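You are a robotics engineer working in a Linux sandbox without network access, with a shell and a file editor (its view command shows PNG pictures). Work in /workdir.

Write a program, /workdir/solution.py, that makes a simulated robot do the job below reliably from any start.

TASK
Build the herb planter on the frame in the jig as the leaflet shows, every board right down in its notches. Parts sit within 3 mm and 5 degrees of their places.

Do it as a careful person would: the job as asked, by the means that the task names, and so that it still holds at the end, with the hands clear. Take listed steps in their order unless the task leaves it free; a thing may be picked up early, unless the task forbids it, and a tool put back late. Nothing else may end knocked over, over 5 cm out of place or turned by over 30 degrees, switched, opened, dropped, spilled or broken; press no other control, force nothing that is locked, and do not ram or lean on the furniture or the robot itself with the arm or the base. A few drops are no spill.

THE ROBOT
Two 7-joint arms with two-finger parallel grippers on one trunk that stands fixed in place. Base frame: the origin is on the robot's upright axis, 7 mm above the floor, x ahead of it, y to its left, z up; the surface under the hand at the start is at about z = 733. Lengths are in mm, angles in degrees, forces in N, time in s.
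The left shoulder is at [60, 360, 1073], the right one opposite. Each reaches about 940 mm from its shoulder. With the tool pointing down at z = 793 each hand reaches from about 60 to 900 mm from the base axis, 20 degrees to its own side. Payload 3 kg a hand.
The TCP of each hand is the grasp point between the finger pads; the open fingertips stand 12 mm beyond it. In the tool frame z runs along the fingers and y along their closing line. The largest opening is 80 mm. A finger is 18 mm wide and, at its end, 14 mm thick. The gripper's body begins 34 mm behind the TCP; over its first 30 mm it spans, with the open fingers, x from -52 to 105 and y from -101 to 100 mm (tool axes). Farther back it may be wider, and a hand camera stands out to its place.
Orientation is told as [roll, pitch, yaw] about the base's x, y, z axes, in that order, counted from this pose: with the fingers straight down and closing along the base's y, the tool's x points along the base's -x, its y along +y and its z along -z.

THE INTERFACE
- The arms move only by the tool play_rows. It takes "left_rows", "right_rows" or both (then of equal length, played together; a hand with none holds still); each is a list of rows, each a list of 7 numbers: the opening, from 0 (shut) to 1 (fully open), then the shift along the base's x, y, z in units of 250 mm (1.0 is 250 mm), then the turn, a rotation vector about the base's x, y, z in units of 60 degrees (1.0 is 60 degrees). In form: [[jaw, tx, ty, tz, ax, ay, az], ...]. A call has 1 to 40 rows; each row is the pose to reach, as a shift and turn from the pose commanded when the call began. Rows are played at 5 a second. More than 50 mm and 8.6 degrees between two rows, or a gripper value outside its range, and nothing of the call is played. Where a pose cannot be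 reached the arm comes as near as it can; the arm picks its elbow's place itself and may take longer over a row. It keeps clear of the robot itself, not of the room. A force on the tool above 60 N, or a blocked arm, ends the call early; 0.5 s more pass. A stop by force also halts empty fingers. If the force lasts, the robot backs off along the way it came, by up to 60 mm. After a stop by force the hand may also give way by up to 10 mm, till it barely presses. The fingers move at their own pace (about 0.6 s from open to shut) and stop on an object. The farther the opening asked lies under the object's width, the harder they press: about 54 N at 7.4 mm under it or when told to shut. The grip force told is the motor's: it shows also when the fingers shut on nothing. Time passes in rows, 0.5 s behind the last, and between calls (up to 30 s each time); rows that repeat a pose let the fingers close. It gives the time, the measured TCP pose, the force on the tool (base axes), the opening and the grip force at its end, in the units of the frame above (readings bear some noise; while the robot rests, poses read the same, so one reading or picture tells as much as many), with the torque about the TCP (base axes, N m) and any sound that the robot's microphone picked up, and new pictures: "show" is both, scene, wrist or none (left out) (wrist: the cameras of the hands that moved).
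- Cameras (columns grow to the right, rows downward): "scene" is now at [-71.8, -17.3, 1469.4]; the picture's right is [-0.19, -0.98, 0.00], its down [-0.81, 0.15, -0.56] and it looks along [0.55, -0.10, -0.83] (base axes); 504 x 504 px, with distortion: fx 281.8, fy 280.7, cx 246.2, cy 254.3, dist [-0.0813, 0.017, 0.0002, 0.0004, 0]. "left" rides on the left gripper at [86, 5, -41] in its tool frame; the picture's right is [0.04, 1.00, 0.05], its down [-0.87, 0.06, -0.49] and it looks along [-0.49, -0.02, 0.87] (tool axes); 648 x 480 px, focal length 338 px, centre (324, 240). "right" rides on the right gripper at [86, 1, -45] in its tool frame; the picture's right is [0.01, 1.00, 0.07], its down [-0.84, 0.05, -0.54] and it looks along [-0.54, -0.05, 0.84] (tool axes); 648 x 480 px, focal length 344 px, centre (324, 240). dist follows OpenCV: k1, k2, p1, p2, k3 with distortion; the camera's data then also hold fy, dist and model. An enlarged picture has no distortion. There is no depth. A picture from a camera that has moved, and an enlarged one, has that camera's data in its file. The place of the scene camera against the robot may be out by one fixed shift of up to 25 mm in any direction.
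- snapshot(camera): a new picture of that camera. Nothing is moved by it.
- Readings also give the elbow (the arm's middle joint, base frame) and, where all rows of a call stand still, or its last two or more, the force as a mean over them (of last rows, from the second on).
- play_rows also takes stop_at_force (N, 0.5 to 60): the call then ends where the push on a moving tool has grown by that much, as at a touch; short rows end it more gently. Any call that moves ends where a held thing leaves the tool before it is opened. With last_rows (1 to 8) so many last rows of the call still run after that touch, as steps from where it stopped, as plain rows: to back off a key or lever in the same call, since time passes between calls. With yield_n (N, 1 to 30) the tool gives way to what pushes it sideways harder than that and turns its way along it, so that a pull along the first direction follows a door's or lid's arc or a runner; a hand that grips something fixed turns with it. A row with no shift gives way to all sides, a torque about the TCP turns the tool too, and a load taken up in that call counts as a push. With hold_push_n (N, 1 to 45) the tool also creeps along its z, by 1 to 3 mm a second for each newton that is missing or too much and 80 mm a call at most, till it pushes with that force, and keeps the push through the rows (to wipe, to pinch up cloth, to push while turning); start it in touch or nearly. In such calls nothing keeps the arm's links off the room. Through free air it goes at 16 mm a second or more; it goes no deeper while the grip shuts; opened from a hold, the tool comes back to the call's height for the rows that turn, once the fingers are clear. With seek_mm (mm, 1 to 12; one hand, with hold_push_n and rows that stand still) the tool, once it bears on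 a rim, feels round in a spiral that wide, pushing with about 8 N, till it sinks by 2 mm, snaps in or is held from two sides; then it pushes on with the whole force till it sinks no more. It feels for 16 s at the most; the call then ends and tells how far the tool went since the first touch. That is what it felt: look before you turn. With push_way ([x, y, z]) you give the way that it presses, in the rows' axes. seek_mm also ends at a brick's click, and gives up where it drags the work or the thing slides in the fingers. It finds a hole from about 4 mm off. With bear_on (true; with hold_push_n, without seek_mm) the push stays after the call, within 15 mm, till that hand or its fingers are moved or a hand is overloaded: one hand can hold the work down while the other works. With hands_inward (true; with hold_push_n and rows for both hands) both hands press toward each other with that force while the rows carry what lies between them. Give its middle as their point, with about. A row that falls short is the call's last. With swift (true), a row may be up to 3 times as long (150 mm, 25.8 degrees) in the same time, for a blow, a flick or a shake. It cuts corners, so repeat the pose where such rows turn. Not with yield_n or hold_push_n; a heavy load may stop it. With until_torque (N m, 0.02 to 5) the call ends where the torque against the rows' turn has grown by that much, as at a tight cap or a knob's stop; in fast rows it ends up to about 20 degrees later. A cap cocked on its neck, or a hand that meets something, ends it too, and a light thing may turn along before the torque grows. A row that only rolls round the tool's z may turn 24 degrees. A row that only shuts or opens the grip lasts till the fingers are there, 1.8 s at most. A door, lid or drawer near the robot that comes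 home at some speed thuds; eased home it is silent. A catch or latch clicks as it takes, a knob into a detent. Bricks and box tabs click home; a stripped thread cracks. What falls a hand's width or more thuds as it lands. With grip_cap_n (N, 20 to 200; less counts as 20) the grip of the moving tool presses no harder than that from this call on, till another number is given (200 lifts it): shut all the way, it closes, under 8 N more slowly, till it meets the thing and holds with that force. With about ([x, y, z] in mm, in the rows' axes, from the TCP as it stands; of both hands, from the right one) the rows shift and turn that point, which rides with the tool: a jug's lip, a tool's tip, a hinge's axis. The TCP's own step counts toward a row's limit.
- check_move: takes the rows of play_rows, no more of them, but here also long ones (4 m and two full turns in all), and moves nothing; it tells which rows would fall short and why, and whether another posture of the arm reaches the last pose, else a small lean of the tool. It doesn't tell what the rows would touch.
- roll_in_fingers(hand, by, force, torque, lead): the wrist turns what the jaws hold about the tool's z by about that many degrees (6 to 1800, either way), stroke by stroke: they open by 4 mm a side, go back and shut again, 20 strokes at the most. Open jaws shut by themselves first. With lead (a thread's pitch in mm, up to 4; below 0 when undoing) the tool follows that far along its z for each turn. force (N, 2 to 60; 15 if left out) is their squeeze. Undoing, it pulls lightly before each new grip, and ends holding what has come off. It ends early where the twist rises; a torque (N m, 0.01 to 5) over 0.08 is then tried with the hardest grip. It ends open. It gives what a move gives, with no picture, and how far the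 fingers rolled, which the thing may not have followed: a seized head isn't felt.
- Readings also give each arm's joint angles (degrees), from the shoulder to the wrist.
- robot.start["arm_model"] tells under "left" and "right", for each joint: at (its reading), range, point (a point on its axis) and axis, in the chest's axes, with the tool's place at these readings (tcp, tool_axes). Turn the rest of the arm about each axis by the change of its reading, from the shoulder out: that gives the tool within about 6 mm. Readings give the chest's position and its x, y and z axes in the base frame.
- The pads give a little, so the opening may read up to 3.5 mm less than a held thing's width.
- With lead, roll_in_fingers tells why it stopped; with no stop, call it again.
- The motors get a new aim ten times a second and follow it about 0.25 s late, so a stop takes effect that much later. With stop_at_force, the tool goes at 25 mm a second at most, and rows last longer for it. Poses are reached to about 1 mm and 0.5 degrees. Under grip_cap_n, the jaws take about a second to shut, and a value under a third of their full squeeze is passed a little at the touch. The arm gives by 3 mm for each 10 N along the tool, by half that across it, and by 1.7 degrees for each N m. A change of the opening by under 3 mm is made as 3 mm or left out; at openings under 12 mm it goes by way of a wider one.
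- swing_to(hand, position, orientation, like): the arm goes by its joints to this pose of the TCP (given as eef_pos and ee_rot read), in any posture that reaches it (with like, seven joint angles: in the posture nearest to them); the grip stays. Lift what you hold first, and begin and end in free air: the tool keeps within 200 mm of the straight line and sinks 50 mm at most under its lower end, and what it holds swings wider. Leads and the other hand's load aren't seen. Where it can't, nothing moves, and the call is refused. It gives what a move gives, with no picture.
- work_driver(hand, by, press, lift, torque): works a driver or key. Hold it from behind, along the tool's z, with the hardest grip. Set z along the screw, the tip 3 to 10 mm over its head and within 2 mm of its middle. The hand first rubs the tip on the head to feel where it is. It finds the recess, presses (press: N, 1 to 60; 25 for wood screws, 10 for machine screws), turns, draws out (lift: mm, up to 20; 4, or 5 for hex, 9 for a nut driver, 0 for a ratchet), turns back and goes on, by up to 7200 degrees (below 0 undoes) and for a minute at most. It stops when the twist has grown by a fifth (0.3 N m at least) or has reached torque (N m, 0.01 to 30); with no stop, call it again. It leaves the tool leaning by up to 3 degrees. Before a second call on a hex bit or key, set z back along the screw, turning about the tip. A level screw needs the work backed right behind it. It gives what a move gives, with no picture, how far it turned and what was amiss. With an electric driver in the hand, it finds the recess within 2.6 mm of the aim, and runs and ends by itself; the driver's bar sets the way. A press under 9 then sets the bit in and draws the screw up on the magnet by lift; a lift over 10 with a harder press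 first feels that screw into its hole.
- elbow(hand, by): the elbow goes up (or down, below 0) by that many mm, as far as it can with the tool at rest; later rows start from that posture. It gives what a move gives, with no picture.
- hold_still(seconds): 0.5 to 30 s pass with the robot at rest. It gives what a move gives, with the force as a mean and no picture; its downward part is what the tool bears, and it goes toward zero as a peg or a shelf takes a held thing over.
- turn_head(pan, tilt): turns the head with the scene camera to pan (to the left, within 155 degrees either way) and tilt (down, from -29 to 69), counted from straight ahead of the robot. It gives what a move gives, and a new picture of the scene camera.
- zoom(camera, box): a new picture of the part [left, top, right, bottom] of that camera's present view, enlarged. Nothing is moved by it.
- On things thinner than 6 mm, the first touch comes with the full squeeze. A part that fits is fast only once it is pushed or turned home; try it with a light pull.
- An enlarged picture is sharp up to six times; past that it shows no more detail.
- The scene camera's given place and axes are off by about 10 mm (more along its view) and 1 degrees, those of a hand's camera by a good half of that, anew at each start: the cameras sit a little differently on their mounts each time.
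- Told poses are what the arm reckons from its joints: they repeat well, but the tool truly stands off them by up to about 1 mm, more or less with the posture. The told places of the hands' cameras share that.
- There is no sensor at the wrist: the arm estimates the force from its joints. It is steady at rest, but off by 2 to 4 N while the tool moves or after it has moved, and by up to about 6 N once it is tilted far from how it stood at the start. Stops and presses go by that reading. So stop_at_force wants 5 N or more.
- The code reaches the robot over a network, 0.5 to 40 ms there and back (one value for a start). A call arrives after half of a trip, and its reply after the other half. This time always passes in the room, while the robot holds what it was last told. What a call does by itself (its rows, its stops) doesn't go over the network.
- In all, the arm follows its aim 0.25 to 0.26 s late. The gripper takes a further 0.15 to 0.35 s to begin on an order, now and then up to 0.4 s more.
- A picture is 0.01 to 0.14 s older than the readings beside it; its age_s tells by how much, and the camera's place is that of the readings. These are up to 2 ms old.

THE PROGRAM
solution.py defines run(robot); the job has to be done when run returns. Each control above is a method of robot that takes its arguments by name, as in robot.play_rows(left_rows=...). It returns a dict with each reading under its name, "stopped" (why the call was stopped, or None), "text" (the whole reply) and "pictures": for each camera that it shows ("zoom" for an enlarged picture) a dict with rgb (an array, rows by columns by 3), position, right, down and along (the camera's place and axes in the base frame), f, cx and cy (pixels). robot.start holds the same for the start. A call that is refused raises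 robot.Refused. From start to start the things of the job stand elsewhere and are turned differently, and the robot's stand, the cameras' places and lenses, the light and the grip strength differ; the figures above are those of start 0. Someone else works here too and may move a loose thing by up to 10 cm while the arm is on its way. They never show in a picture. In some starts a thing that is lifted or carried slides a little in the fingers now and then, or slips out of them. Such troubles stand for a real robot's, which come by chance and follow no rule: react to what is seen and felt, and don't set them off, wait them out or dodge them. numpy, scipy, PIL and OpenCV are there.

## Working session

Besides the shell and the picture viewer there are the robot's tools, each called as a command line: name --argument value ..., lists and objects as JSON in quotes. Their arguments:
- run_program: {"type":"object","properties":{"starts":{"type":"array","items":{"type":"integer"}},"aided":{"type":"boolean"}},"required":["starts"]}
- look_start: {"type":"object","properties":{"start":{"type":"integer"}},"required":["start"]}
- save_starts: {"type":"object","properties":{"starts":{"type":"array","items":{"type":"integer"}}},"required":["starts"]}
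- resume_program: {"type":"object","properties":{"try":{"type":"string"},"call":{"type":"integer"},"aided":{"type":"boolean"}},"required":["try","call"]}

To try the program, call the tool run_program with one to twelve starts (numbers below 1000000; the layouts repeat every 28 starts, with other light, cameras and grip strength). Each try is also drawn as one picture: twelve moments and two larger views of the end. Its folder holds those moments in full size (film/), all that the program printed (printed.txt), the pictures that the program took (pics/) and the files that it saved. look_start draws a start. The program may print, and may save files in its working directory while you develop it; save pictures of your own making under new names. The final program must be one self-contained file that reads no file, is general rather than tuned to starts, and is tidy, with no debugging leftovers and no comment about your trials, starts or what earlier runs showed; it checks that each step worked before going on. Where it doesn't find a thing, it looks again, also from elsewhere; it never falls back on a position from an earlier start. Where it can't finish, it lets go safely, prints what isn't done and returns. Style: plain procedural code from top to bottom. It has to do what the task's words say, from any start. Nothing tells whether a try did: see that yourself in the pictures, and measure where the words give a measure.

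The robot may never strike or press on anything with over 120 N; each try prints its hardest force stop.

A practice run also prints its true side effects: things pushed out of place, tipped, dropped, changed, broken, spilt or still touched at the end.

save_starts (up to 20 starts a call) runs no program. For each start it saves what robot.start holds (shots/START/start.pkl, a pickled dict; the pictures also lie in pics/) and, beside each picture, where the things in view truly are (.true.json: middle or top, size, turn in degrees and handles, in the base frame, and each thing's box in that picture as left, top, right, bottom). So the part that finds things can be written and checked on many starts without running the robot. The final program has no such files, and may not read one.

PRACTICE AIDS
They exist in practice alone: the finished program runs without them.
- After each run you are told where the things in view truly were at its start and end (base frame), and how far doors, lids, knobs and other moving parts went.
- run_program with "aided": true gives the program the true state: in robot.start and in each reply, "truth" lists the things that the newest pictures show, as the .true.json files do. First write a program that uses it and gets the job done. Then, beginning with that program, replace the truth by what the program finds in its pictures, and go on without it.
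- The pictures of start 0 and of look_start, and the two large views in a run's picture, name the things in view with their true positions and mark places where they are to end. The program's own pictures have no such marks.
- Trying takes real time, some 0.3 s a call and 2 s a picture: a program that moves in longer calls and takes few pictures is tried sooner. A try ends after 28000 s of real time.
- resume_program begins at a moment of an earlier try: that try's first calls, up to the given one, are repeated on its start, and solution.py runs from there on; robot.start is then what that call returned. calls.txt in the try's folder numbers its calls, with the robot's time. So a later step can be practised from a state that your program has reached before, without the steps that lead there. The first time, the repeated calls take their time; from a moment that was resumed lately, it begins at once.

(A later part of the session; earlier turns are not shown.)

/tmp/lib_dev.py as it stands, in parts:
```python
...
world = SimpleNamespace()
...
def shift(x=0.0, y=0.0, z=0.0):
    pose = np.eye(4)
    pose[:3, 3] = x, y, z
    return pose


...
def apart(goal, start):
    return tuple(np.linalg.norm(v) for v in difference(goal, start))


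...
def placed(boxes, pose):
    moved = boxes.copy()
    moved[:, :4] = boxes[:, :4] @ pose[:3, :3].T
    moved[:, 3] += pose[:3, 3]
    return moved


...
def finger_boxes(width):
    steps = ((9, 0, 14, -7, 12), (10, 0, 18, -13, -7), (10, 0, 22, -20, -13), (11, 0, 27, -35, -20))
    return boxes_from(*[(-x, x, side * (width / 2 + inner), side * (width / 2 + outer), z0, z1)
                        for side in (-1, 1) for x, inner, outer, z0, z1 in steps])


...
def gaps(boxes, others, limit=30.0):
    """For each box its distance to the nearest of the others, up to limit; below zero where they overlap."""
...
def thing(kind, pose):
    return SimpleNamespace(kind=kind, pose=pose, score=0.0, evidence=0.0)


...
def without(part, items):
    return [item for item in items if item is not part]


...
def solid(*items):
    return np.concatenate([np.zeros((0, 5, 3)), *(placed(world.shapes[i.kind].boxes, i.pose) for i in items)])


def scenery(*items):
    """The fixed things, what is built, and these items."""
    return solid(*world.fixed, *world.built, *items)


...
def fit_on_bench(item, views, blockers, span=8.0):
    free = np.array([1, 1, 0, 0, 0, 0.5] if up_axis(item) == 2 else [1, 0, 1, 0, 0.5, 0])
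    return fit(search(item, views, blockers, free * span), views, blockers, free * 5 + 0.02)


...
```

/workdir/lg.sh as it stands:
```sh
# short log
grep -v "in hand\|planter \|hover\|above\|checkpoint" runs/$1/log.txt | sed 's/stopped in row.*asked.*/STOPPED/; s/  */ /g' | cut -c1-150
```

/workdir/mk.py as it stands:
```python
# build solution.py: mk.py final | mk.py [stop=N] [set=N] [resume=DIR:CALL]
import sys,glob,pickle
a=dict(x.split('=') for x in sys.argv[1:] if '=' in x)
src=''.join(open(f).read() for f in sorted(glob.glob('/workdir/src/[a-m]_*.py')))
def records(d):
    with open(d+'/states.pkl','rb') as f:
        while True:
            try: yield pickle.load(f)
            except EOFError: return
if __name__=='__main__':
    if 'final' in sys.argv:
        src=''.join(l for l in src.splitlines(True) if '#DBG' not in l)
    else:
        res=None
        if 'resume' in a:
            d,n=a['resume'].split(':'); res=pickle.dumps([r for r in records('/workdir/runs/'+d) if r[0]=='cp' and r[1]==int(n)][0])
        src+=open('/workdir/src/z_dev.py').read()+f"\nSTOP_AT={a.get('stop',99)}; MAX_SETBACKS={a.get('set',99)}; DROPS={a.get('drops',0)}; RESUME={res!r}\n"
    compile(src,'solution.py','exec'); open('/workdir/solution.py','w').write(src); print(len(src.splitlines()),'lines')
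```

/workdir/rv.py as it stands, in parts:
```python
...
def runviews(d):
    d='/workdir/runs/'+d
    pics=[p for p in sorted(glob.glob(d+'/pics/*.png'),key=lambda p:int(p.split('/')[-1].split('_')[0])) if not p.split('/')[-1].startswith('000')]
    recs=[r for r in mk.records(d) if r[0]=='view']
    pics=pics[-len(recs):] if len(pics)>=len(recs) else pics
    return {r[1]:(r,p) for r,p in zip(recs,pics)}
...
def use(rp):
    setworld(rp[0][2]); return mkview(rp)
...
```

```bash
cd /workdir && grep -n "def swing\|def aligned" src/*.py; for r in 28 39 46 97; do bash lg.sh 021_start$r | grep -B3 "not where" | grep -v "SETBACK\|feel"; done; cat > t27.py <<'EOF'
from rv import *
for run in sorted(glob.glob('runs/01[56]_*')+glob.glob('runs/021_*')):
    run=run[5:]; L=open(f'runs/{run}/log.txt').read().split('\n')
    cs=[int(b.split()[0]) for a,b in zip(L,L[1:]) if ' slid ' in a and 'confirm' in b]
    if not cs: continue
    R=runviews(run)
    for c in cs:
        v=use(R[c]); part=min(world.loose,key=lambda p:gaps(solid(p),placed(finger_boxes(0),shift(z=-55)@v.tool),100).min()); B=scenery(*without(part,world.loose))
        a=fit_on_bench(thing(part.kind,part.pose),[v],B,20.); sa=a.score; da=apart(a.pose,part.pose)
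        b=fit_on_bench(fit_on_bench(a,[v],B,10.),[v],B,4.)
        print(run,c,part.kind,'%.2f'%sa,np.round(da,1),'-> %.2f'%b.score,np.round(apart(b.pose,part.pose),1))
EOF
python t27.py
```

```text
 513 763.1 SEATED strip 15 [0.45 0.31 0.25] [ 0.25 0.01 -0.22] 0.77
 513 763.1 PICK right strip 2 [ 657.52 -752.55 743.65] grip [-23.14 -0. -1.38] jaw 30.77 cost 2.24 True
 519 774.8 confirm strip [ 0.44 0.49 0. 0. -0. -0.2 ] 0.76 True
 60 102.8 slid [ 1.93 2.37 6.7 -0.08 -0.45 0.19] [5.9, 1.5, 8.5] None
 62 104.7 confirm cap [-2.43 -0.5 -0. 0. 0. 7.46] 0.37 False
--
 433 620.3 SEATED short 13 [0.83 0.44 0.14] [0.49 0.05 0.44] 0.74
 433 620.3 PICK right short 1 [ 525.87 -753. 748.49] grip [19.1 0. 17.77] jaw 53.64 cost 5.82 True
 435 624.1 confirm short [-0.76 0.21 -0. -0. 0. -0.02] 0.84 True
 53 98.8 slid [ 1.34 3.34 7.1 0.17 -0.32 0.56] [2.6, 2.7, 11.4] None
 55 100.6 confirm cap [-0.16 -2.16 -0. 0. 0. -0.5 ] 0.34 False
 68 130.7 slid [ 1.93 1.23 7.2 0.13 -0.41 0.06] [1.6, 1.5, 13.0] None
 70 132.4 confirm cap [ -2.9 -5.53 -0. 0. 0. -10.02] 0.13 True
015_start18 56 cap 0.77 [1.3 0. ] -> 0.78 [1.4 0. ]
015_start4 97 cap 0.66 [20.   0.7] -> 0.81 [23.   0.7]
016_start0 70 cap 0.79 [2.6 0.1] -> 0.79 [2.5 0.1]
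016_start1 68 cap 0.55 [2.3 2.5] -> 0.63 [2.1 2.9]
016_start1 126 cap 0.74 [2.1 0.1] -> 0.77 [2.1 0.1]
016_start2 67 slat 0.58 [2.2 0.2] -> 0.60 [2.1 0.2]
016_start2 78 cap 0.52 [1.8 0. ] -> 0.78 [1.6 0.2]
016_start2 140 cap 0.78 [2.3 0.1] -> 0.78 [2.3 0.1]
016_start3 71 cap 0.39 [1.7 0.4] -> 0.83 [1.9 0. ]
016_start3 152 slat 0.57 [1.8 0. ] -> 0.57 [1.7 0.2]
016_start4 284 cap 0.75 [4.1 0.5] -> 0.84 [4.2 0.5]
016_start4 312 cap 0.80 [3.1 0.4] -> 0.80 [3.1 0.4]
016_start4 343 cap 0.79 [16.8  0.1] -> 0.80 [16.8  0.1]
016_start5 61 cap 0.64 [3.  0.6] -> 0.84 [2.9 0.6]
016_start5 73 cap 0.74 [0.9 1.2] -> 0.76 [0.9 1.2]
016_start5 82 cap 0.49 [1.2 0.3] -> 0.76 [1.3 0.3]
016_start5 162 slat 0.61 [1.8 0.4] -> 0.60 [1.7 0.4]
016_start6 65 cap 0.88 [2.9 0.1] -> 0.88 [2.9 0.1]
016_start8 65 cap 0.84 [1.2 0.1] -> 0.84 [1.2 0.1]
016_start9 70 cap 0.81 [1.3 0. ] -> 0.81 [1.3 0. ]
021_start28 61 cap 0.82 [3.8 0. ] -> 0.82 [3.8 0. ]
021_start37 62 cap 0.56 [2.4 0.6] -> 0.81 [2.3 0.6]
021_start39 62 cap 0.37 [2.5 7.5] -> 0.70 [2.1 7.8]
021_start40 56 cap 0.50 [2.2 0.1] -> 0.75 [2.1 0.2]
021_start43 73 cap 0.81 [1.3 2.6] -> 0.81 [1.3 2.6]
021_start46 55 cap 0.34 [2.2 0.5] -> 0.79 [2.5 0.1]
021_start72 61 cap 0.69 [2.3 0. ] -> 0.70 [2.3 0. ]
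021_start97 70 cap 0.13 [ 6.2 10. ] -> 0.73 [ 2.8 15. ]
```

```bash
cd /workdir && wc -l src/*.py && cat src/a_base.py src/b_arms.py
```

```text
   85 src/a_base.py
  119 src/b_arms.py
  216 src/c_shapes.py
  150 src/d_camera.py
  150 src/e_fit.py
  212 src/f_find.py
  146 src/g_survey.py
  186 src/h_plan.py
  223 src/i_act.py
  107 src/j_job.py
   38 src/t_survey.py
   97 src/z_dev.py
 1729 total
"""Builds the herb planter: floor slats, six courses of notched boards, dowelled strips and cap rails.

Lengths are in mm and angles in degrees; a pose is a 4 x 4 matrix in the base frame.
"""
import contextlib
import functools
import itertools
from types import SimpleNamespace

import cv2
import numpy as np
from scipy import ndimage
from scipy.optimize import least_squares
from scipy.spatial.transform import Rotation

HANDS = ("right", "left")
SIDE = {"right": -1, "left": 1}
OTHER = {"right": "left", "left": "right"}
DOWN = np.diag([-1.0, 1.0, -1.0, 1.0])
KIT = {"slat": 3, "long": 6, "short": 6, "strip": 2, "cap": 2}
NAMES = {"slat": "floor slat", "long": "long board", "short": "short board", "strip": "dowelled strip", "cap": "cap rail"}
PARKED_JOINTS = [-8, -53, 0, 163, 0, 70, -68]
HAND_GAP = 10.0     # between the two hands as they pass a part
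AWKWARD = 6.5       # the cost above which a grasp is not relied on

# What is known of the robot and the bench; run() fills it in.
world = SimpleNamespace()


class Setback(Exception):
    """A step did not work; it takes a new look at the bench."""


class GiveUp(Exception):
    """The job cannot be finished."""


# ---------------------------------------------------------------- poses

def shift(x=0.0, y=0.0, z=0.0):
    pose = np.eye(4)
    pose[:3, 3] = x, y, z
    return pose


def turn(x=0.0, y=0.0, z=0.0):
    """A turn by the rotation vector (x, y, z)."""
    pose = np.eye(4)
    pose[:3, :3] = cv2.Rodrigues(np.radians([float(x), y, z]))[0]
    return pose


def nudge(six):
    return shift(*six[:3]) @ turn(*six[3:6])


def inverse(pose):
    return np.linalg.inv(pose)


def apply(pose, points):
    return np.asarray(points) @ pose[:3, :3].T + pose[:3, 3]


def heading(pose):
    return np.degrees(np.arctan2(pose[1, 0], pose[0, 0]))


def wrap(angle, period=360.0):
    return (angle + period / 2) % period - period / 2


def difference(goal, start):
    """The shift and the rotation vector, in base axes, that lead from start to goal."""
    spin = Rotation.from_matrix(goal[:3, :3] @ start[:3, :3].T).as_rotvec(degrees=True)
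    return goal[:3, 3] - start[:3, 3], spin


def apart(goal, start):
    return tuple(np.linalg.norm(v) for v in difference(goal, start))


def at_height(pose, z):
    return shift(z=z - pose[2, 3]) @ pose


# ---------------------------------------------------------------- arms

def shoulder(hand):
    return np.add(world.robot.start["chest position"], world.robot.start["arm_model"][hand]["point"][0])


def tool_pose(hand):
    pose = shift(*world.reply[hand + "_eef_pos"])
    pose[:3, :3] = Rotation.from_euler("xyz", world.reply[hand + "_ee_rot"], degrees=True).as_matrix()
    return pose @ DOWN


def opening(hand):
    return world.reply[hand + "_gripper_width"]


def posture(hand, pose):
    """With the elbow up: the wrist's distance from the shoulder, its bend, and its twist from mid-range."""
    flange = pose[:3, 3] - 207 * pose[:3, 2] - shoulder(hand)
    forearm = flange @ pose[:3, :3]
    for _ in range(3):
        x, y, z = flange - 88 * pose[:3, :2] @ forearm[:2] / np.hypot(*forearm[:2])
        level, span = np.hypot(x, y), np.linalg.norm((x, y, z))
        slope = np.arctan2(z, level) - np.arccos(min((span ** 2 + 393 ** 2 - 327 ** 2) / (2 * span * 393), 1)) - 0.21
        forearm = (x / level * np.cos(slope), y / level * np.cos(slope), np.sin(slope)) @ pose[:3, :3]
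    return span, np.degrees(np.arccos(forearm[2])), wrap(45 * SIDE[hand] - np.degrees(np.arctan2(forearm[1], -forearm[0])))


def in_reach(hand, pose, slack=0.0):
    span, bend, twist = posture(hand, pose)
    return 230 - slack < span < 714 + slack / 2 and bend > 20 - slack and abs(twist) < 156 + slack


def at_ease(hand, pose):
    span, bend, twist = posture(hand, pose)
    return 300 < span < 660 and bend > 25 and abs(twist) < 60


def strain(hand, pose):
    """Near 0 for a comfortable pose, about 1 at the end of the arm's or the wrist's range."""
    span, bend, twist = posture(hand, pose)
    return (span / 708) ** 12 + (24 / bend) ** 4 + (twist / 148) ** 4


def coordinates(hand, pose):
    """A tool pose as its place, its lean from the vertical, and its yaw as the wrist counts it."""
    x, y, z = pose[:3, 2]
    lean = np.array([y, -x, 0]) * np.degrees(np.arctan2(np.hypot(x, y), -z)) / max(np.hypot(x, y), 1e-9)
    yaw = heading(turn(*-lean) @ pose @ DOWN)
    out = pose[:3, 3] - 207 * pose[:3, 2] - shoulder(hand)
    about = np.degrees(np.arctan2(out[1], out[0])) - 45 * SIDE[hand] + posture(hand, pose)[2]
    return np.array([*pose[:3, 3], *apply(turn(z=-yaw), lean)[:2], about + wrap(yaw - about)])


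def waypoints(hand, start, goals, step=45.0, angle=8.0):
    """Poses along straight lines through the goals, turning the way that the wrist can follow."""
    poses = []
    for goal in goals:
        if goal is not goals[-1] and max(apart(goal, start)) < 1:
            continue
        first = coordinates(hand, start)
        change = coordinates(hand, goal) - first
        count = int(max(np.linalg.norm(change[:3]) / step, np.linalg.norm(change[3:]) / angle)) + 1
        while True:
            steps = first + np.outer(np.arange(1, count + 1) / count, change)
            leg = [shift(*v[:3]) @ turn(z=v[5]) @ turn(*v[3:5]) @ DOWN for v in steps]
            cosines = [(np.sum(a[:3, :3] * b[:3, :3]) - 1) / 2 for a, b in zip([start] + leg, leg)]
            if min(cosines) >= np.cos(np.radians(angle * 1.03)):
                break
            count += 1
        poses += leg
        start = goal
    return poses


def can_follow(hand, *goals):
    """Whether the elbow is up, and can stay so while the tool goes through the goals."""
    return (abs(world.reply[hand + "_joint angles"][2]) < 60
            and all(in_reach(hand, pose, 8.0) for pose in waypoints(hand, world.aim[hand], goals)))


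def rows_for(hand, poses):
    steps = [difference(pose, world.aim[hand]) for pose in poses]
    return [[float(v) for v in (world.jaw[hand] / 80, *way / 250, *spin / 60)] for way, spin in steps]


def play(hand, poses, **options):
    """Plays the poses as rows; tells whether the tool came to the last one unstopped."""
    size = 40 if options else 16
    for first in range(0, len(poses), size):
        batch = poses[first:first + size]
        world.reply = world.robot.play_rows(**{hand + "_rows": rows_for(hand, batch)}, **options)
        way, spin = difference(tool_pose(hand), batch[-1])
        if world.reply["stopped"] or np.linalg.norm(way) > 10 or np.linalg.norm(spin) > 4:
            if not world.reply['stopped']: note('SHORT',way,spin,world.reply[hand+'_joint angles'],np.array(posture(hand,batch[-1])),world.reply['text'].split('time:')[0]) #DBG
            world.aim[hand] = tool_pose(hand)
            return False
        share = 0.3 if np.linalg.norm(way) < 1.3 and np.linalg.norm(spin) < 0.8 else 1.0
        if options or batch[0] is batch[-1]:
            share = 0.0     # the tool may be pressing on something, which holds it off its aim
        world.aim[hand] = turn(*share * spin) @ batch[-1]
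        world.aim[hand][:3, 3] = batch[-1][:3, 3] + share * way
        if abs(world.reply[hand + '_joint angles'][2]) > 45: note('WOUND',hand,world.reply[hand + '_joint angles'],batch[-1][:3,3],np.array(posture(hand,batch[-1]))) #DBG
        if len(poses) > 7 and not options and abs(world.reply[hand + "_joint angles"][2]) > 15:
            world.reply = world.robot.elbow(hand=hand, by=150)      # long moves let the elbow wander aside
    return True


def move(hand, *goals, step=45.0, settle=1, **options):
    poses = waypoints(hand, world.aim[hand], goals, step)
    return play(hand, poses + poses[-1:] * settle, **options)


def set_jaw(hand, width):
    """Opens or shuts the fingers, easing off any downward press."""
    world.jaw[hand] = float(np.clip(width, 0, 80))
    play(hand, [at_height(world.aim[hand], max(world.aim[hand][2, 3], tool_pose(hand)[2, 3] - 0.5))] * 2)
```

```bash
cd /workdir && cat src/c_shapes.py src/d_camera.py
```

```text
# ---------------------------------------------------------------- boxes

def boxes_from(*spans):
    """Boxes (x0, x1, y0, y1, z0, z1) as an n x 5 x 3 array of three axes, middle and half sizes."""
    spans = np.array(spans, float).reshape(-1, 3, 2)
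    boxes = np.zeros((len(spans), 5, 3))
    boxes[:, :3] = np.eye(3)
    boxes[:, 3] = spans.mean(axis=2)
    boxes[:, 4] = np.abs(spans[..., 1] - spans[..., 0]) / 2
    return boxes


def placed(boxes, pose):
    moved = boxes.copy()
    moved[:, :4] = boxes[:, :4] @ pose[:3, :3].T
    moved[:, 3] += pose[:3, 3]
    return moved


def corners(boxes, margin=0.0):
    signs = np.array(list(itertools.product((-1, 1), repeat=3)))
    return boxes[:, None, 3] + (signs * (boxes[:, None, 4] + margin)) @ boxes[:, :3]


@functools.cache
def finger_boxes(width):
    steps = ((9, 0, 14, -7, 12), (10, 0, 18, -13, -7), (10, 0, 22, -20, -13), (11, 0, 27, -35, -20))
    return boxes_from(*[(-x, x, side * (width / 2 + inner), side * (width / 2 + outer), z0, z1)
                        for side in (-1, 1) for x, inner, outer, z0, z1 in steps])


@functools.cache
def hand_boxes(width):
    """Fingers, body, plug box, camera and wrist, in the tool frame."""
    body = boxes_from((-20, 20, -101, 101, -60, -35), (-32, 32, -103, 103, -105, -60), (-53, -30, -20, 20, -97, -48),
                      (72, 107, -20, 20, -68, -31), (30, 75, -8, 8, -95, -55), (-50, 50, -88, 88, -150, -105),
                      (-60, 60, -60, 60, -290, -150))
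    return np.concatenate([finger_boxes(width), body])


def gaps(boxes, others, limit=30.0):
    """For each box its distance to the nearest of the others, up to limit; below zero where they overlap."""
    result = np.full(len(boxes), float(limit))
    spans = [np.einsum("nk,nkj->nj", b[:, 4], np.abs(b[:, :3])) for b in (boxes, others)]
    offsets = np.abs(boxes[:, None, 3] - others[None, :, 3])
    mine, theirs = np.nonzero(np.all(offsets < spans[0][:, None] + spans[1][None] + limit, axis=2))
    if len(mine):
        a, b = boxes[mine], others[theirs]
        axes = np.concatenate([a[:, :3], b[:, :3], np.cross(a[:, :3, None], b[:, None, :3]).reshape(-1, 9, 3)], axis=1)
        length = np.linalg.norm(axes, axis=2)
        room = np.abs(axes @ (a[:, 3] - b[:, 3])[..., None])
        for box in (a, b):
            room -= np.abs(axes @ box[:, :3].transpose(0, 2, 1)) @ box[:, 4, :, None]
        room = np.where(length > 0.05, room[..., 0] / np.maximum(length, 0.05), -np.inf)
        np.minimum.at(result, mine, room.max(axis=1))
    return result


def hidden(eye, points, boxes):
    """Which of the points the boxes hide from the eye."""
    middle = points.mean(axis=0)
    way = (middle - eye) / np.linalg.norm(middle - eye)
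    aside = np.linalg.norm(np.cross(boxes[:, 3] - eye, way), axis=1) - np.linalg.norm(boxes[:, 4], axis=1)
    boxes = boxes[aside < np.linalg.norm(points - middle, axis=1).max()].astype(np.float32)
    origin = boxes[:, :3] @ (np.float32(eye) - boxes[:, 3])[..., None]
    rate = 1 / (boxes[:, :3] @ np.float32(points - eye).T + np.float32(1e-9))
    centre, half = -origin * rate, (boxes[:, 4, :, None] - np.float32(0.1)) * np.abs(rate)
    enter, leave = (centre - half).max(axis=1), (centre + half).min(axis=1)
    return np.any((enter < leave) & (enter < 1) & (leave > 0), axis=0)


# ---------------------------------------------------------------- shapes of the kit

THICK, NOTCH, CHAMFER, COURSE = 14.0, 15.2, 1.5, 20.0
END_X, WALL_Y = 95.0, 55.0      # the planter's end and side walls, from its middle


def prism_edges(profile, y0, y1):
    near, far = (np.array([(x, y, z) for x, z in profile], float) for y in (y0, y1))
    return [*zip(near, np.roll(near, 1, axis=0)), *zip(far, np.roll(far, 1, axis=0)), *zip(near, far)]


def block(x0, x1, y0, y1, z0, z1):
    return [(x0, x1, y0, y1, z0, z1)], prism_edges([(x0, z0), (x1, z0), (x1, z1), (x0, z1)], y0, y1)


def hole(x, z, radius=4.45):
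    points = [(x + radius * np.cos(angle), radius * np.sin(angle), z) for angle in np.radians(range(0, 361, 30))]
    return [], list(zip(points, points[1:]))


def rim(length, notch_at, edge, floor):
    cut = np.sign(floor - edge) * CHAMFER
    notch = [(-NOTCH / 2 - CHAMFER, edge), (-NOTCH / 2, edge + cut), (-NOTCH / 2, floor)] if cut else []
    notch += [(-x, z) for x, z in notch[::-1]]
    return [(-length / 2, edge), *((at + x, z) for at in (-notch_at, notch_at) for x, z in notch), (length / 2, edge)]


def notched(length, notch_at, low, low_floor, top_floor, top):
    """A board along x, from its underside, the floors of its lower and upper notches, and its top."""
    inner, outer, faces = notch_at - NOTCH / 2, notch_at + NOTCH / 2, (-THICK / 2, THICK / 2)
    spans = [(-length / 2, length / 2, *faces, low_floor, top_floor), (-inner, inner, *faces, low, top),
             (outer, length / 2, *faces, low, top), (-length / 2, -outer, *faces, low, top)]
    profile = rim(length, notch_at, top, top_floor) + rim(length, notch_at, low, low_floor)[::-1]
    return spans, prism_edges(profile, *faces)


def make_shape(pieces, size, scale):
    """Boxes, edges and measuring points along the edges, from pieces given as (spans, edges)."""
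    edges = np.array([edge for _, lines in pieces for edge in lines]) * scale
    lengths = np.linalg.norm(edges[:, 1] - edges[:, 0], axis=1)
    counts = np.where(lengths < 2, 0, np.ceil(lengths / (3.5 + lengths / 40))).astype(int)
    owner = np.repeat(np.arange(len(edges)), counts)
    along = np.concatenate([(np.arange(count) + 1) / (count + 1) for count in counts])[:, None]
    return SimpleNamespace(boxes=boxes_from(*[np.multiply(span, scale) for spans, _ in pieces for span in spans]),
                           edges=edges, owner=owner, points=edges[owner, 0] * (1 - along) + edges[owner, 1] * along,
                           half=np.array(size) * scale / 2)


def set_scale(scale):
    """Makes the shapes at this size. Parts have their origin in their middle, jig and frame on the bench."""
    strip = [notched(240, END_X, -9.5, 0, 9.5, 9.5)]
    cap = [block(-120, 120, -15, 15, -7.9, 7.9)]
    jig = [block(-134.8, 134.8, -105, 105, 0, 8.5)]
    frame = []
    spans, edges = notched(160, WALL_Y, 8.7, 8.7, 18.6, 28.2)
    for a in (-1, 1):
        strip.append(([(a * 51, a * 59, -4, 4, 9.5, 24.7)], []))
        cap += [hole(a * 55, -7.9), hole(a * 55, 7.9)]
        jig += [block(a * 103, a * 120, -30, 30, 8.5, 20.1), ([(a * 121, a * 132, -5, 5, 8.5, 13)], [])]
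        frame += [([(y0 + a * END_X, y1 + a * END_X, x0, x1, z0, z1) for x0, x1, y0, y1, z0, z1 in spans],
                   np.array(edges)[..., [1, 0, 2]] + [a * END_X, 0, 0]), block(-88, 88, a * 25.1, a * 40.9, 8.7, 20.5)]
        for b in (-1, 1):
            jig.append(block(a * 80.2, a * 109.8, b * 81, b * 98, 8.5, 20.1))
            frame += [block(a * x0, a * x1, b * 25.1, b * 40.9, 20.5, 26.5) for x0, x1 in ((21.2, 38.8), (81.2, 88))]
    kinds = {"slat": ([block(-46, 46, -19.9, 19.9, -7.8, 7.8)], (92, 40, 16)),
             "long": ([notched(240, END_X, -19.6, -9.9, 9.9, 19.6)], (240, THICK, 39.4)),
             "short": ([notched(160, WALL_Y, -19.6, -9.9, 9.9, 19.6)], (160, THICK, 39.4)),
             "strip": (strip, (240, THICK, 19.4)), "cap": (cap, (240, 30, 16)),
             "jig": (jig, (270, 210, 0)), "frame": (frame, (204, 160, 0))}
    world.scale = scale
    world.shapes.update({kind: make_shape(pieces, size, scale) for kind, (pieces, size) in kinds.items()})


def thing(kind, pose):
    return SimpleNamespace(kind=kind, pose=pose, score=0.0, evidence=0.0)


def of_kind(kind, items):
    return [item for item in items if item.kind == kind]


def without(part, items):
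    return [item for item in items if item is not part]


def half(item):
    return world.shapes[item.kind].half


def solid(*items):
    return np.concatenate([np.zeros((0, 5, 3)), *(placed(world.shapes[i.kind].boxes, i.pose) for i in items)])


def scenery(*items):
    """The fixed things, what is built, and these items."""
    return solid(*world.fixed, *world.built, *items)


def obstacles(*items):
    return np.concatenate([boxes_from((0, 1500, -1500, 1500, world.bench - 100, world.bench)), scenery(*items)])


def joined(items, origin):
    """One shape made of the items, in the frame of origin."""
    items = [thing(item.kind, inverse(origin) @ item.pose) for item in items]
    shape = make_shape([([], apply(item.pose, world.shapes[item.kind].edges)) for item in items], (0, 0, 0), 1.0)
    shape.boxes = solid(*items)
    return shape


def up_axis(item):
    return 1 if abs(item.pose[2, 1]) > abs(item.pose[2, 2]) else 2


def level_pose(item):
    """The item's pose, rolled about its length until z points up."""
    return max((item.pose @ turn(x=roll) for roll in (0, 90, 180, 270)), key=lambda pose: pose[2, 2])


def symmetries(kind):
    turns = [np.eye(4), turn(z=180)]
    return turns if kind == "strip" else turns + [turn(x=180), turn(y=180)]


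def right_way_up(item):
    return up_axis(item) == 2 and (item.kind != "strip" or item.pose[2, 2] > 0)


def on_bench(kind, x, y, yaw, roll=0.0):
    item = thing(kind, shift(x, y) @ turn(z=yaw) @ turn(x=roll))
    item.pose[2, 3] = world.bench + half(item)[up_axis(item)]
    return item



def laid_flat(part):
    """The part as it would lie on the bench below it."""
    level = level_pose(part)
    foot = shift(*level[:2, 3], world.bench + half(part)[up_axis(part)]) @ turn(z=heading(level))
    return thing(part.kind, foot @ inverse(level) @ part.pose)


def lies_flat(part):
    return np.abs(corners(solid(part)) - corners(solid(laid_flat(part)))).max() < 2.5

# ---------------------------------------------------------------- hand cameras

def told_camera(picture):
    told = np.eye(4)
    told[:3] = np.column_stack([picture[key] for key in ("right", "down", "along", "position")])
    return told


def make_view(hand, picture):
    """A hand camera's picture with all that is needed to measure in it."""
    told, rgb = told_camera(picture), np.asarray(picture["rgb"], np.uint8)
    return SimpleNamespace(hand=hand, rgb=rgb, smooth=cv2.GaussianBlur(np.float32(rgb), (0, 0), 0.8), told=told,
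                           focal=picture["f"], centre=np.array([picture["cx"], picture["cy"]]) - 0.5,
                           tool=told @ inverse(world.bracket[hand]), jaw=opening(hand))


def snap(hand):
    return make_view(hand, world.robot.snapshot(camera=hand)["pictures"][hand])


def camera(view):
    return view.told @ world.mount[view.hand]


def project(view, points):
    """Pixels and depths of base-frame points."""
    local = apply(inverse(camera(view)), points)
    return local[..., :2] / np.maximum(local[..., 2:], 1.0) * view.focal + view.centre, local[..., 2]


def rays(view, pixels):
    """Unit rays through the pixels, in the camera's axes."""
    local = np.column_stack([(pixels - view.centre) / view.focal, np.ones(len(pixels))])
    return local / np.linalg.norm(local, axis=1, keepdims=True)


def sample(image, pixels, outside=0.0):
    pixels = np.clip(pixels, -9999, 9999).astype(np.float32)
    flat = pixels.ndim == 2
    values = cv2.remap(image, pixels[None] if flat else pixels, None, cv2.INTER_LINEAR, borderValue=(outside,) * 4)
    return values[0] if flat else values


def silhouette(view, boxes, margin=0.0):
    mask = np.zeros(view.rgb.shape[:2], np.uint8)
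    pixels, depth = project(view, corners(boxes, margin))
    for outline in pixels[depth.min(axis=1) > 5]:
        cv2.fillConvexPoly(mask, cv2.convexHull(np.clip(outline, -9999, 9999).round().astype(np.int32)), 1)
    return mask > 0


def finger_mask(view):
    return silhouette(view, placed(finger_boxes(view.jaw), view.tool), world.mount_doubt)


def redness(view):
    """Above zero on wood, about zero on white and grey, below zero on the green bench."""
    return np.log((view.smooth[..., 0] + 4) / (view.smooth[..., 1] + 4)) - world.grey[view.hand]


def woodness(view):
    """The redness, with overexposed places counted as wood."""
    return np.where(view.smooth[..., 0] > 248, np.float32(0.15), redness(view))


def balance_colours(views):
    """Allows for each camera's colour cast, going by the bench, which is the least red thing in sight."""
    for hand in HANDS:
        world.grey[hand] += np.median([np.percentile(redness(view), 25) for view in views if view.hand == hand]) + 0.15


def match_views(views):
    """Matches of features between the views, as view numbers and rays, each n x 2."""
    finder = cv2.SIFT_create(1500, contrastThreshold=0.008)
    found = []
    for view in views:
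        grey = cv2.cvtColor(view.rgb, cv2.COLOR_RGB2GRAY)
        keys, codes = finder.detectAndCompute(grey, np.uint8(~finger_mask(view)))
        found.append((rays(view, np.array([key.pt for key in keys]).reshape(-1, 2) - 0.25), codes))
    numbers, pairs = [], []
    for a, b in itertools.combinations(range(len(views)), 2):
        if apart(views[a].told, views[b].told)[0] < 380 and min(len(found[a][0]), len(found[b][0])) > 2:
            for best, second in cv2.BFMatcher().knnMatch(found[a][1], found[b][1], k=2):
                if best.distance < 0.75 * second.distance:
                    numbers.append((a, b))
                    pairs.append((found[a][0][best.queryIdx], found[b][0][best.trainIdx]))
    return np.array(numbers), np.array(pairs)


def triangulate(views, numbers, pairs):
    """Where matched rays meet, and by how many pixels they miss each other."""
    cameras = np.array([camera(view) for view in views])[numbers]
    ways = np.einsum("nkij,nkj->nki", cameras[:, :, :3, :3], pairs)
    base = cameras[:, 1, :3, 3] - cameras[:, 0, :3, 3]
    normal = np.cross(ways[:, 0], ways[:, 1])
    reach = np.sum(np.cross(base, ways[:, 1]) * normal, axis=1) / np.sum(normal ** 2, axis=1)
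    lever = np.linalg.norm(np.cross(base[:, None], ways), axis=(1, 2))
    miss = np.sum(base * normal, axis=1) / lever * views[0].focal
    return cameras[:, 0, :3, 3] + reach[:, None] * ways[:, 0], miss


def mount_by_fingers(views):
    """This camera's shift on its bracket, told by the fingertips' dark pads and white backs; None if they don't show."""
    view, mount = views[0], world.mount[views[0].hand]
    light = np.log(np.median([v.smooth[..., 1] for v in views], axis=0) + 4)
    light -= np.median(light)

    def shown(outward, forward):
        points = [(8, side * (view.jaw / 2 + y), z) for side in (-1, 1) for y in outward for z in forward]
        local = apply(inverse(world.bracket[view.hand] @ mount), points) - trials[:, None]
        return np.clip(sample(light, local[..., :2] / local[..., 2:] * view.focal + view.centre), -0.6, 0.3).mean(axis=1)

    for span in (9, 1.5):
        trials = np.array(list(itertools.product(np.linspace(-span, span, 25), repeat=3)))
        pad, finger, beyond = (3, 6, 8.5, 9.4), (9.9, 9, 7, 4), (10.8, 12, 14)
        match = shown((10.3, 11, 12), finger) - 2 * shown(pad, finger) + shown(pad, beyond)
        mount = mount @ shift(*trials[match > match.max() - 0.02].mean(axis=0))
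    note('fingers',view.hand,mount[:3,3],mount[:3,3]-world.mount[view.hand][:3,3],match.max()) #DBG
    return mount[:3, 3] if match.max() > 0.95 else None


def calibrate(views):
    """Finds how the cameras really sit on the hands, and the bench's height."""
    numbers, pairs = match_views(views)
    mounts, free = np.zeros((2, 6)), np.ones((2, 6), bool)

    def misses(values, use):
        mounts[free] = values
        world.mount = {hand: nudge(six) for hand, six in zip(HANDS, mounts)}
        return np.append(triangulate(views, numbers[use], pairs[use])[1], mounts * [0.1, 0.1, 0.1, 1, 1, 1])

    def solve(*limits):
        for limit in limits:
            use = np.abs(triangulate(views, numbers, pairs)[1]) < limit
            misses(least_squares(misses, mounts[free], loss="cauchy", f_scale=limit / 4, args=(use,)).x, use)

    solve(30, 10, 4, 2)
    for n, hand in enumerate(HANDS):
        if (place := mount_by_fingers([view for view in views if view.hand == hand])) is not None:
            mounts[n, :3], free[n, :3] = place, False
    solve(4, 2)
    world.mount_doubt = 2.0
    points, miss = triangulate(views, numbers, pairs)
    heights = []
    for v, view in enumerate(views):
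        if len(own := points[(numbers[:, 0] == v) & (np.abs(miss) < 1.5)]):
            heights += list(own[sample(woodness(view), project(view, own)[0]) < -0.05, 2])
    counts, levels = np.histogram(heights, np.arange(600, 900, 0.5))
    world.bench = levels[np.argmax(ndimage.gaussian_filter1d(np.float64(counts), 2))] + 0.25
```

```bash
cd /workdir && cat src/e_fit.py
```

```text
# ---------------------------------------------------------------- fitting shapes to edges in the pictures

def visible_edges(view, item, blockers):
    """The item's measuring points that show clearly in the view: places, pixels and edge normals."""
    shape = world.shapes[item.kind]
    points = apply(item.pose, shape.points)
    pixels, depth = project(view, points)
    use = np.flatnonzero((depth > 15) & np.all((pixels > 6) & (pixels < np.array(view.rgb.shape[1::-1]) - 7), axis=1))
    if len(use) and item.kind != "fingertips":
        fingers = placed(finger_boxes(view.jaw), view.tool)
        fingers[:, 4] += 1.5
        use = use[~hidden(camera(view)[:3, 3], points[use], np.concatenate([solid(item), blockers, fingers]))]
    points, pixels, owner = points[use], pixels[use], shape.owner[use]
    ways = (shape.edges[owner, 1] - shape.edges[owner, 0]) @ item.pose[:3, :3].T
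    ways = project(view, points + ways / np.linalg.norm(ways, axis=1, keepdims=True))[0] - pixels
    sizes = np.linalg.norm(ways, axis=1, keepdims=True) + 1e-9
    normals = ways[:, ::-1] * [1, -1] / sizes

    # Edges that run close beside each other blur into one.
    shown = np.unique(owner)
    ends = project(view, apply(item.pose, shape.edges[shown]))[0]
    lines, offsets = ends[:, 1] - ends[:, 0], pixels[:, None] - ends[None, :, 0]
    along = np.clip(np.sum(offsets * lines, axis=2) / (np.sum(lines ** 2, axis=1) + 1e-9), 0, 1)
    near = np.linalg.norm(offsets - along[..., None] * lines, axis=2) < 3.0
    parallel = np.abs(normals @ lines.T) < 0.35 * np.linalg.norm(lines, axis=1)
    clear = ~np.any(near & parallel & (owner[:, None] != shown), axis=1) & (sizes[:, 0] * depth[use] > 0.25 * view.focal)
    return points[clear], pixels[clear], normals[clear]


def edge_strength(view, pixels, normals, reach):
    """How strongly the colour changes along each normal, at every half pixel within reach."""
    grid = pixels[:, None] + np.arange(-reach - 0.5, reach + 0.6, 0.5)[:, None] * normals[:, None]
    beside = normals[:, None, ::-1] * [1, -1]
    profile = sum(cv2.remap(view.smooth, np.float32(grid + side * beside), None, cv2.INTER_LINEAR,
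                            borderMode=cv2.BORDER_REPLICATE) for side in (-1.5, 0, 1.5)) / 3
    return np.linalg.norm(profile[:, 2:] - profile[:, :-2], axis=2) / (2.0 + 0.03 * profile[:, 1:-1].mean(axis=2))


def find_edges(view, pixels, normals, reach):
    """How many pixels along each normal the picture has an edge, and how sure (0 to 1) that edge is."""
    steps = np.arange(-reach, reach + 0.1, 0.5)
    strength = edge_strength(view, pixels, normals, reach + 0.5)
    before, peak, after = strength[:, :-2], strength[:, 1:-1], strength[:, 2:]
    strength = peak * ((peak >= before) & (peak > after))
    best = np.arange(len(pixels)), np.argmax(np.tanh(strength / 3) * np.exp(-(steps / reach) ** 2), axis=1)
    fine = 0.25 * (before[best] - after[best]) / np.minimum(before[best] + after[best] - 2 * peak[best], -1e-6)
    return steps[best[1]] + np.clip(fine, -0.25, 0.25), np.clip(strength[best] - 0.5, 0, 1)


def pulls(view, points, pixels, normals):
    """How many pixels each point moves along its normal, per mm along the base's axes."""
    depth = project(view, points)[1][:, None]
    pull = np.column_stack([normals * view.focal, -np.sum(normals * (pixels - view.centre), axis=1)]) / depth
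    return pull @ camera(view)[:3, :3].T


def edge_terms(view, item, blockers, reach):
    """Points, their pulls, their distances to the picture's edges, and weights; or None."""
    points, pixels, normals = visible_edges(view, item, blockers)
    if len(points) < 4:
        return None
    misses, sure = find_edges(view, pixels, normals, reach)
    return points, pulls(view, points, pixels, normals), misses, sure / (1 + (misses / (0.3 * reach)) ** 2)


def pose_rates(pose, points, pull):
    """Pixel motion per mm and per degree of a nudge in the pose's own axes."""
    return np.hstack([pull @ pose[:3, :3], np.radians(np.cross(points - pose[:3, 3], pull)) @ pose[:3, :3]])


def search(item, views, blockers, span):
    """Moves the item, within the span along and about its own axes, to where most of its edges show."""
    trials = np.array(list(itertools.product(*(np.linspace(-s, s, 15) if s else [0] for s in span))), np.float32)
    votes = -1e-3 * np.linalg.norm(trials, axis=1)
    for view in views:
        points, pixels, normals = visible_edges(view, item, blockers)
        if len(points) >= 4:
            offsets = 2 * np.float32(pose_rates(item.pose, points, pulls(view, points, pixels, normals))) @ trials.T
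            reach = int(offsets.max() / 2) + 1
            strength = np.tanh(edge_strength(view, pixels, normals, reach) / 3)
            strength = ndimage.maximum_filter1d(strength, int(np.median(offsets.max(axis=1)) / 14) | 1)
            votes += np.take_along_axis(strength, (offsets + 2 * reach + 0.5).astype(int), axis=1).sum(axis=0)
    item.pose = item.pose @ nudge(trials[np.argmax(votes)])
    return item


def fit(item, views, blockers, doubt, reaches=(4, 3, 3)):
    """Moves the item onto its edges in the views; doubt is how far its pose may be off, in its own axes."""
    prior = item.pose
    stiffness = np.diag(1 / np.square(doubt))
    for reach in reaches:
        normal, drive = stiffness.copy(), stiffness @ np.concatenate(difference(inverse(item.pose) @ prior, np.eye(4)))
        matched, total = 0.0, 10.0
        for terms in filter(None, (edge_terms(view, item, blockers, reach) for view in views)):
            points, pull, misses, weights = terms
            rates = pose_rates(item.pose, points, pull)
            normal += (rates.T * weights) @ rates
            drive += (rates.T * weights) @ misses
            matched, total = matched + weights.sum(), total + len(weights)
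        item.pose = item.pose @ nudge(np.linalg.solve(normal, drive))
        item.score, item.evidence = matched / total, matched - 0.45 * total
    return item


def fingertips(view):
    """The edges of the tips and the borders of their pads."""
    marks = np.add([[(9, 2, 9.55), (9, 12, 9.55)], [(8, 9.85, -4), (8, 9.85, 8)]], (0, view.jaw / 2, 0))
    world.shapes["fingertips"] = make_shape([([], marks * (1, side, 1)) for side in (-1, 1)], (0, 0, 0), 1.0)
    return thing("fingertips", view.tool)


def adjust(views, items):
    """Fits the cameras' mounts, the kit's size, the bench's height and the things on it, all together."""
    first_item, first_view = 14, 14 + 3 * len(items)
    doubt = np.array([5.0] * first_view + [0.3, 0.3, 0.3, 0.05, 0.05, 0.05] * len(views))
    total = np.zeros(len(doubt))
    for reach in (5, 3, 3, 2):
        normal, drive = np.diag(1 / doubt ** 2), -total / doubt ** 2

        def add(columns, rates, misses, weights):
            normal[np.ix_(columns, columns)] += (rates.T * weights) @ rates
            drive[columns] += (rates.T * weights) @ misses

        others = [solid(*(other for other in items if other is not item)) for item in items]
        for v, view in enumerate(views):
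            mount = 6 * HANDS.index(view.hand) + np.arange(6)
            if terms := edge_terms(view, fingertips(view), solid(), reach + 1):
                add(mount, -pose_rates(camera(view), *terms[:2]), *terms[2:])
            for i, item in enumerate(items):
                if terms := edge_terms(view, item, others[i], reach):
                    points, pull = terms[:2]
                    foot = shift(*item.pose[:2, 3], world.bench)
                    moved = -pose_rates(camera(view), points, pull)
                    rates = np.column_stack([moved, np.sum(pull * (points - foot[:3, 3]), axis=1), pull[:, 2],
                                             pose_rates(foot, points, pull)[:, [0, 1, 5]], moved])
                    add(np.r_[mount, 12, 13, first_item + 3 * i + np.arange(3), first_view + 6 * v + np.arange(6)],
                        rates, *terms[2:])
        step = np.linalg.solve(normal, drive)
        total += step
        for hand, six in zip(HANDS, step[:12].reshape(2, 6)):
            world.mount[hand] = world.mount[hand] @ nudge(six)
        set_scale(world.scale * (1 + step[12]))
        world.bench += step[13]
        for item, (x, y, yaw) in zip(items, step[first_item:first_view].reshape(-1, 3)):
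            place = *(item.pose[:2, 3] + (x, y)), world.bench + half(item)[up_axis(item)]
            item.pose = turn(z=yaw) @ item.pose
            item.pose[:3, 3] = place
        for view, six in zip(views, step[first_view:].reshape(-1, 6)):
            view.told, view.tool = view.told @ nudge(six), view.told @ nudge(six) @ inverse(view.told) @ view.tool
```

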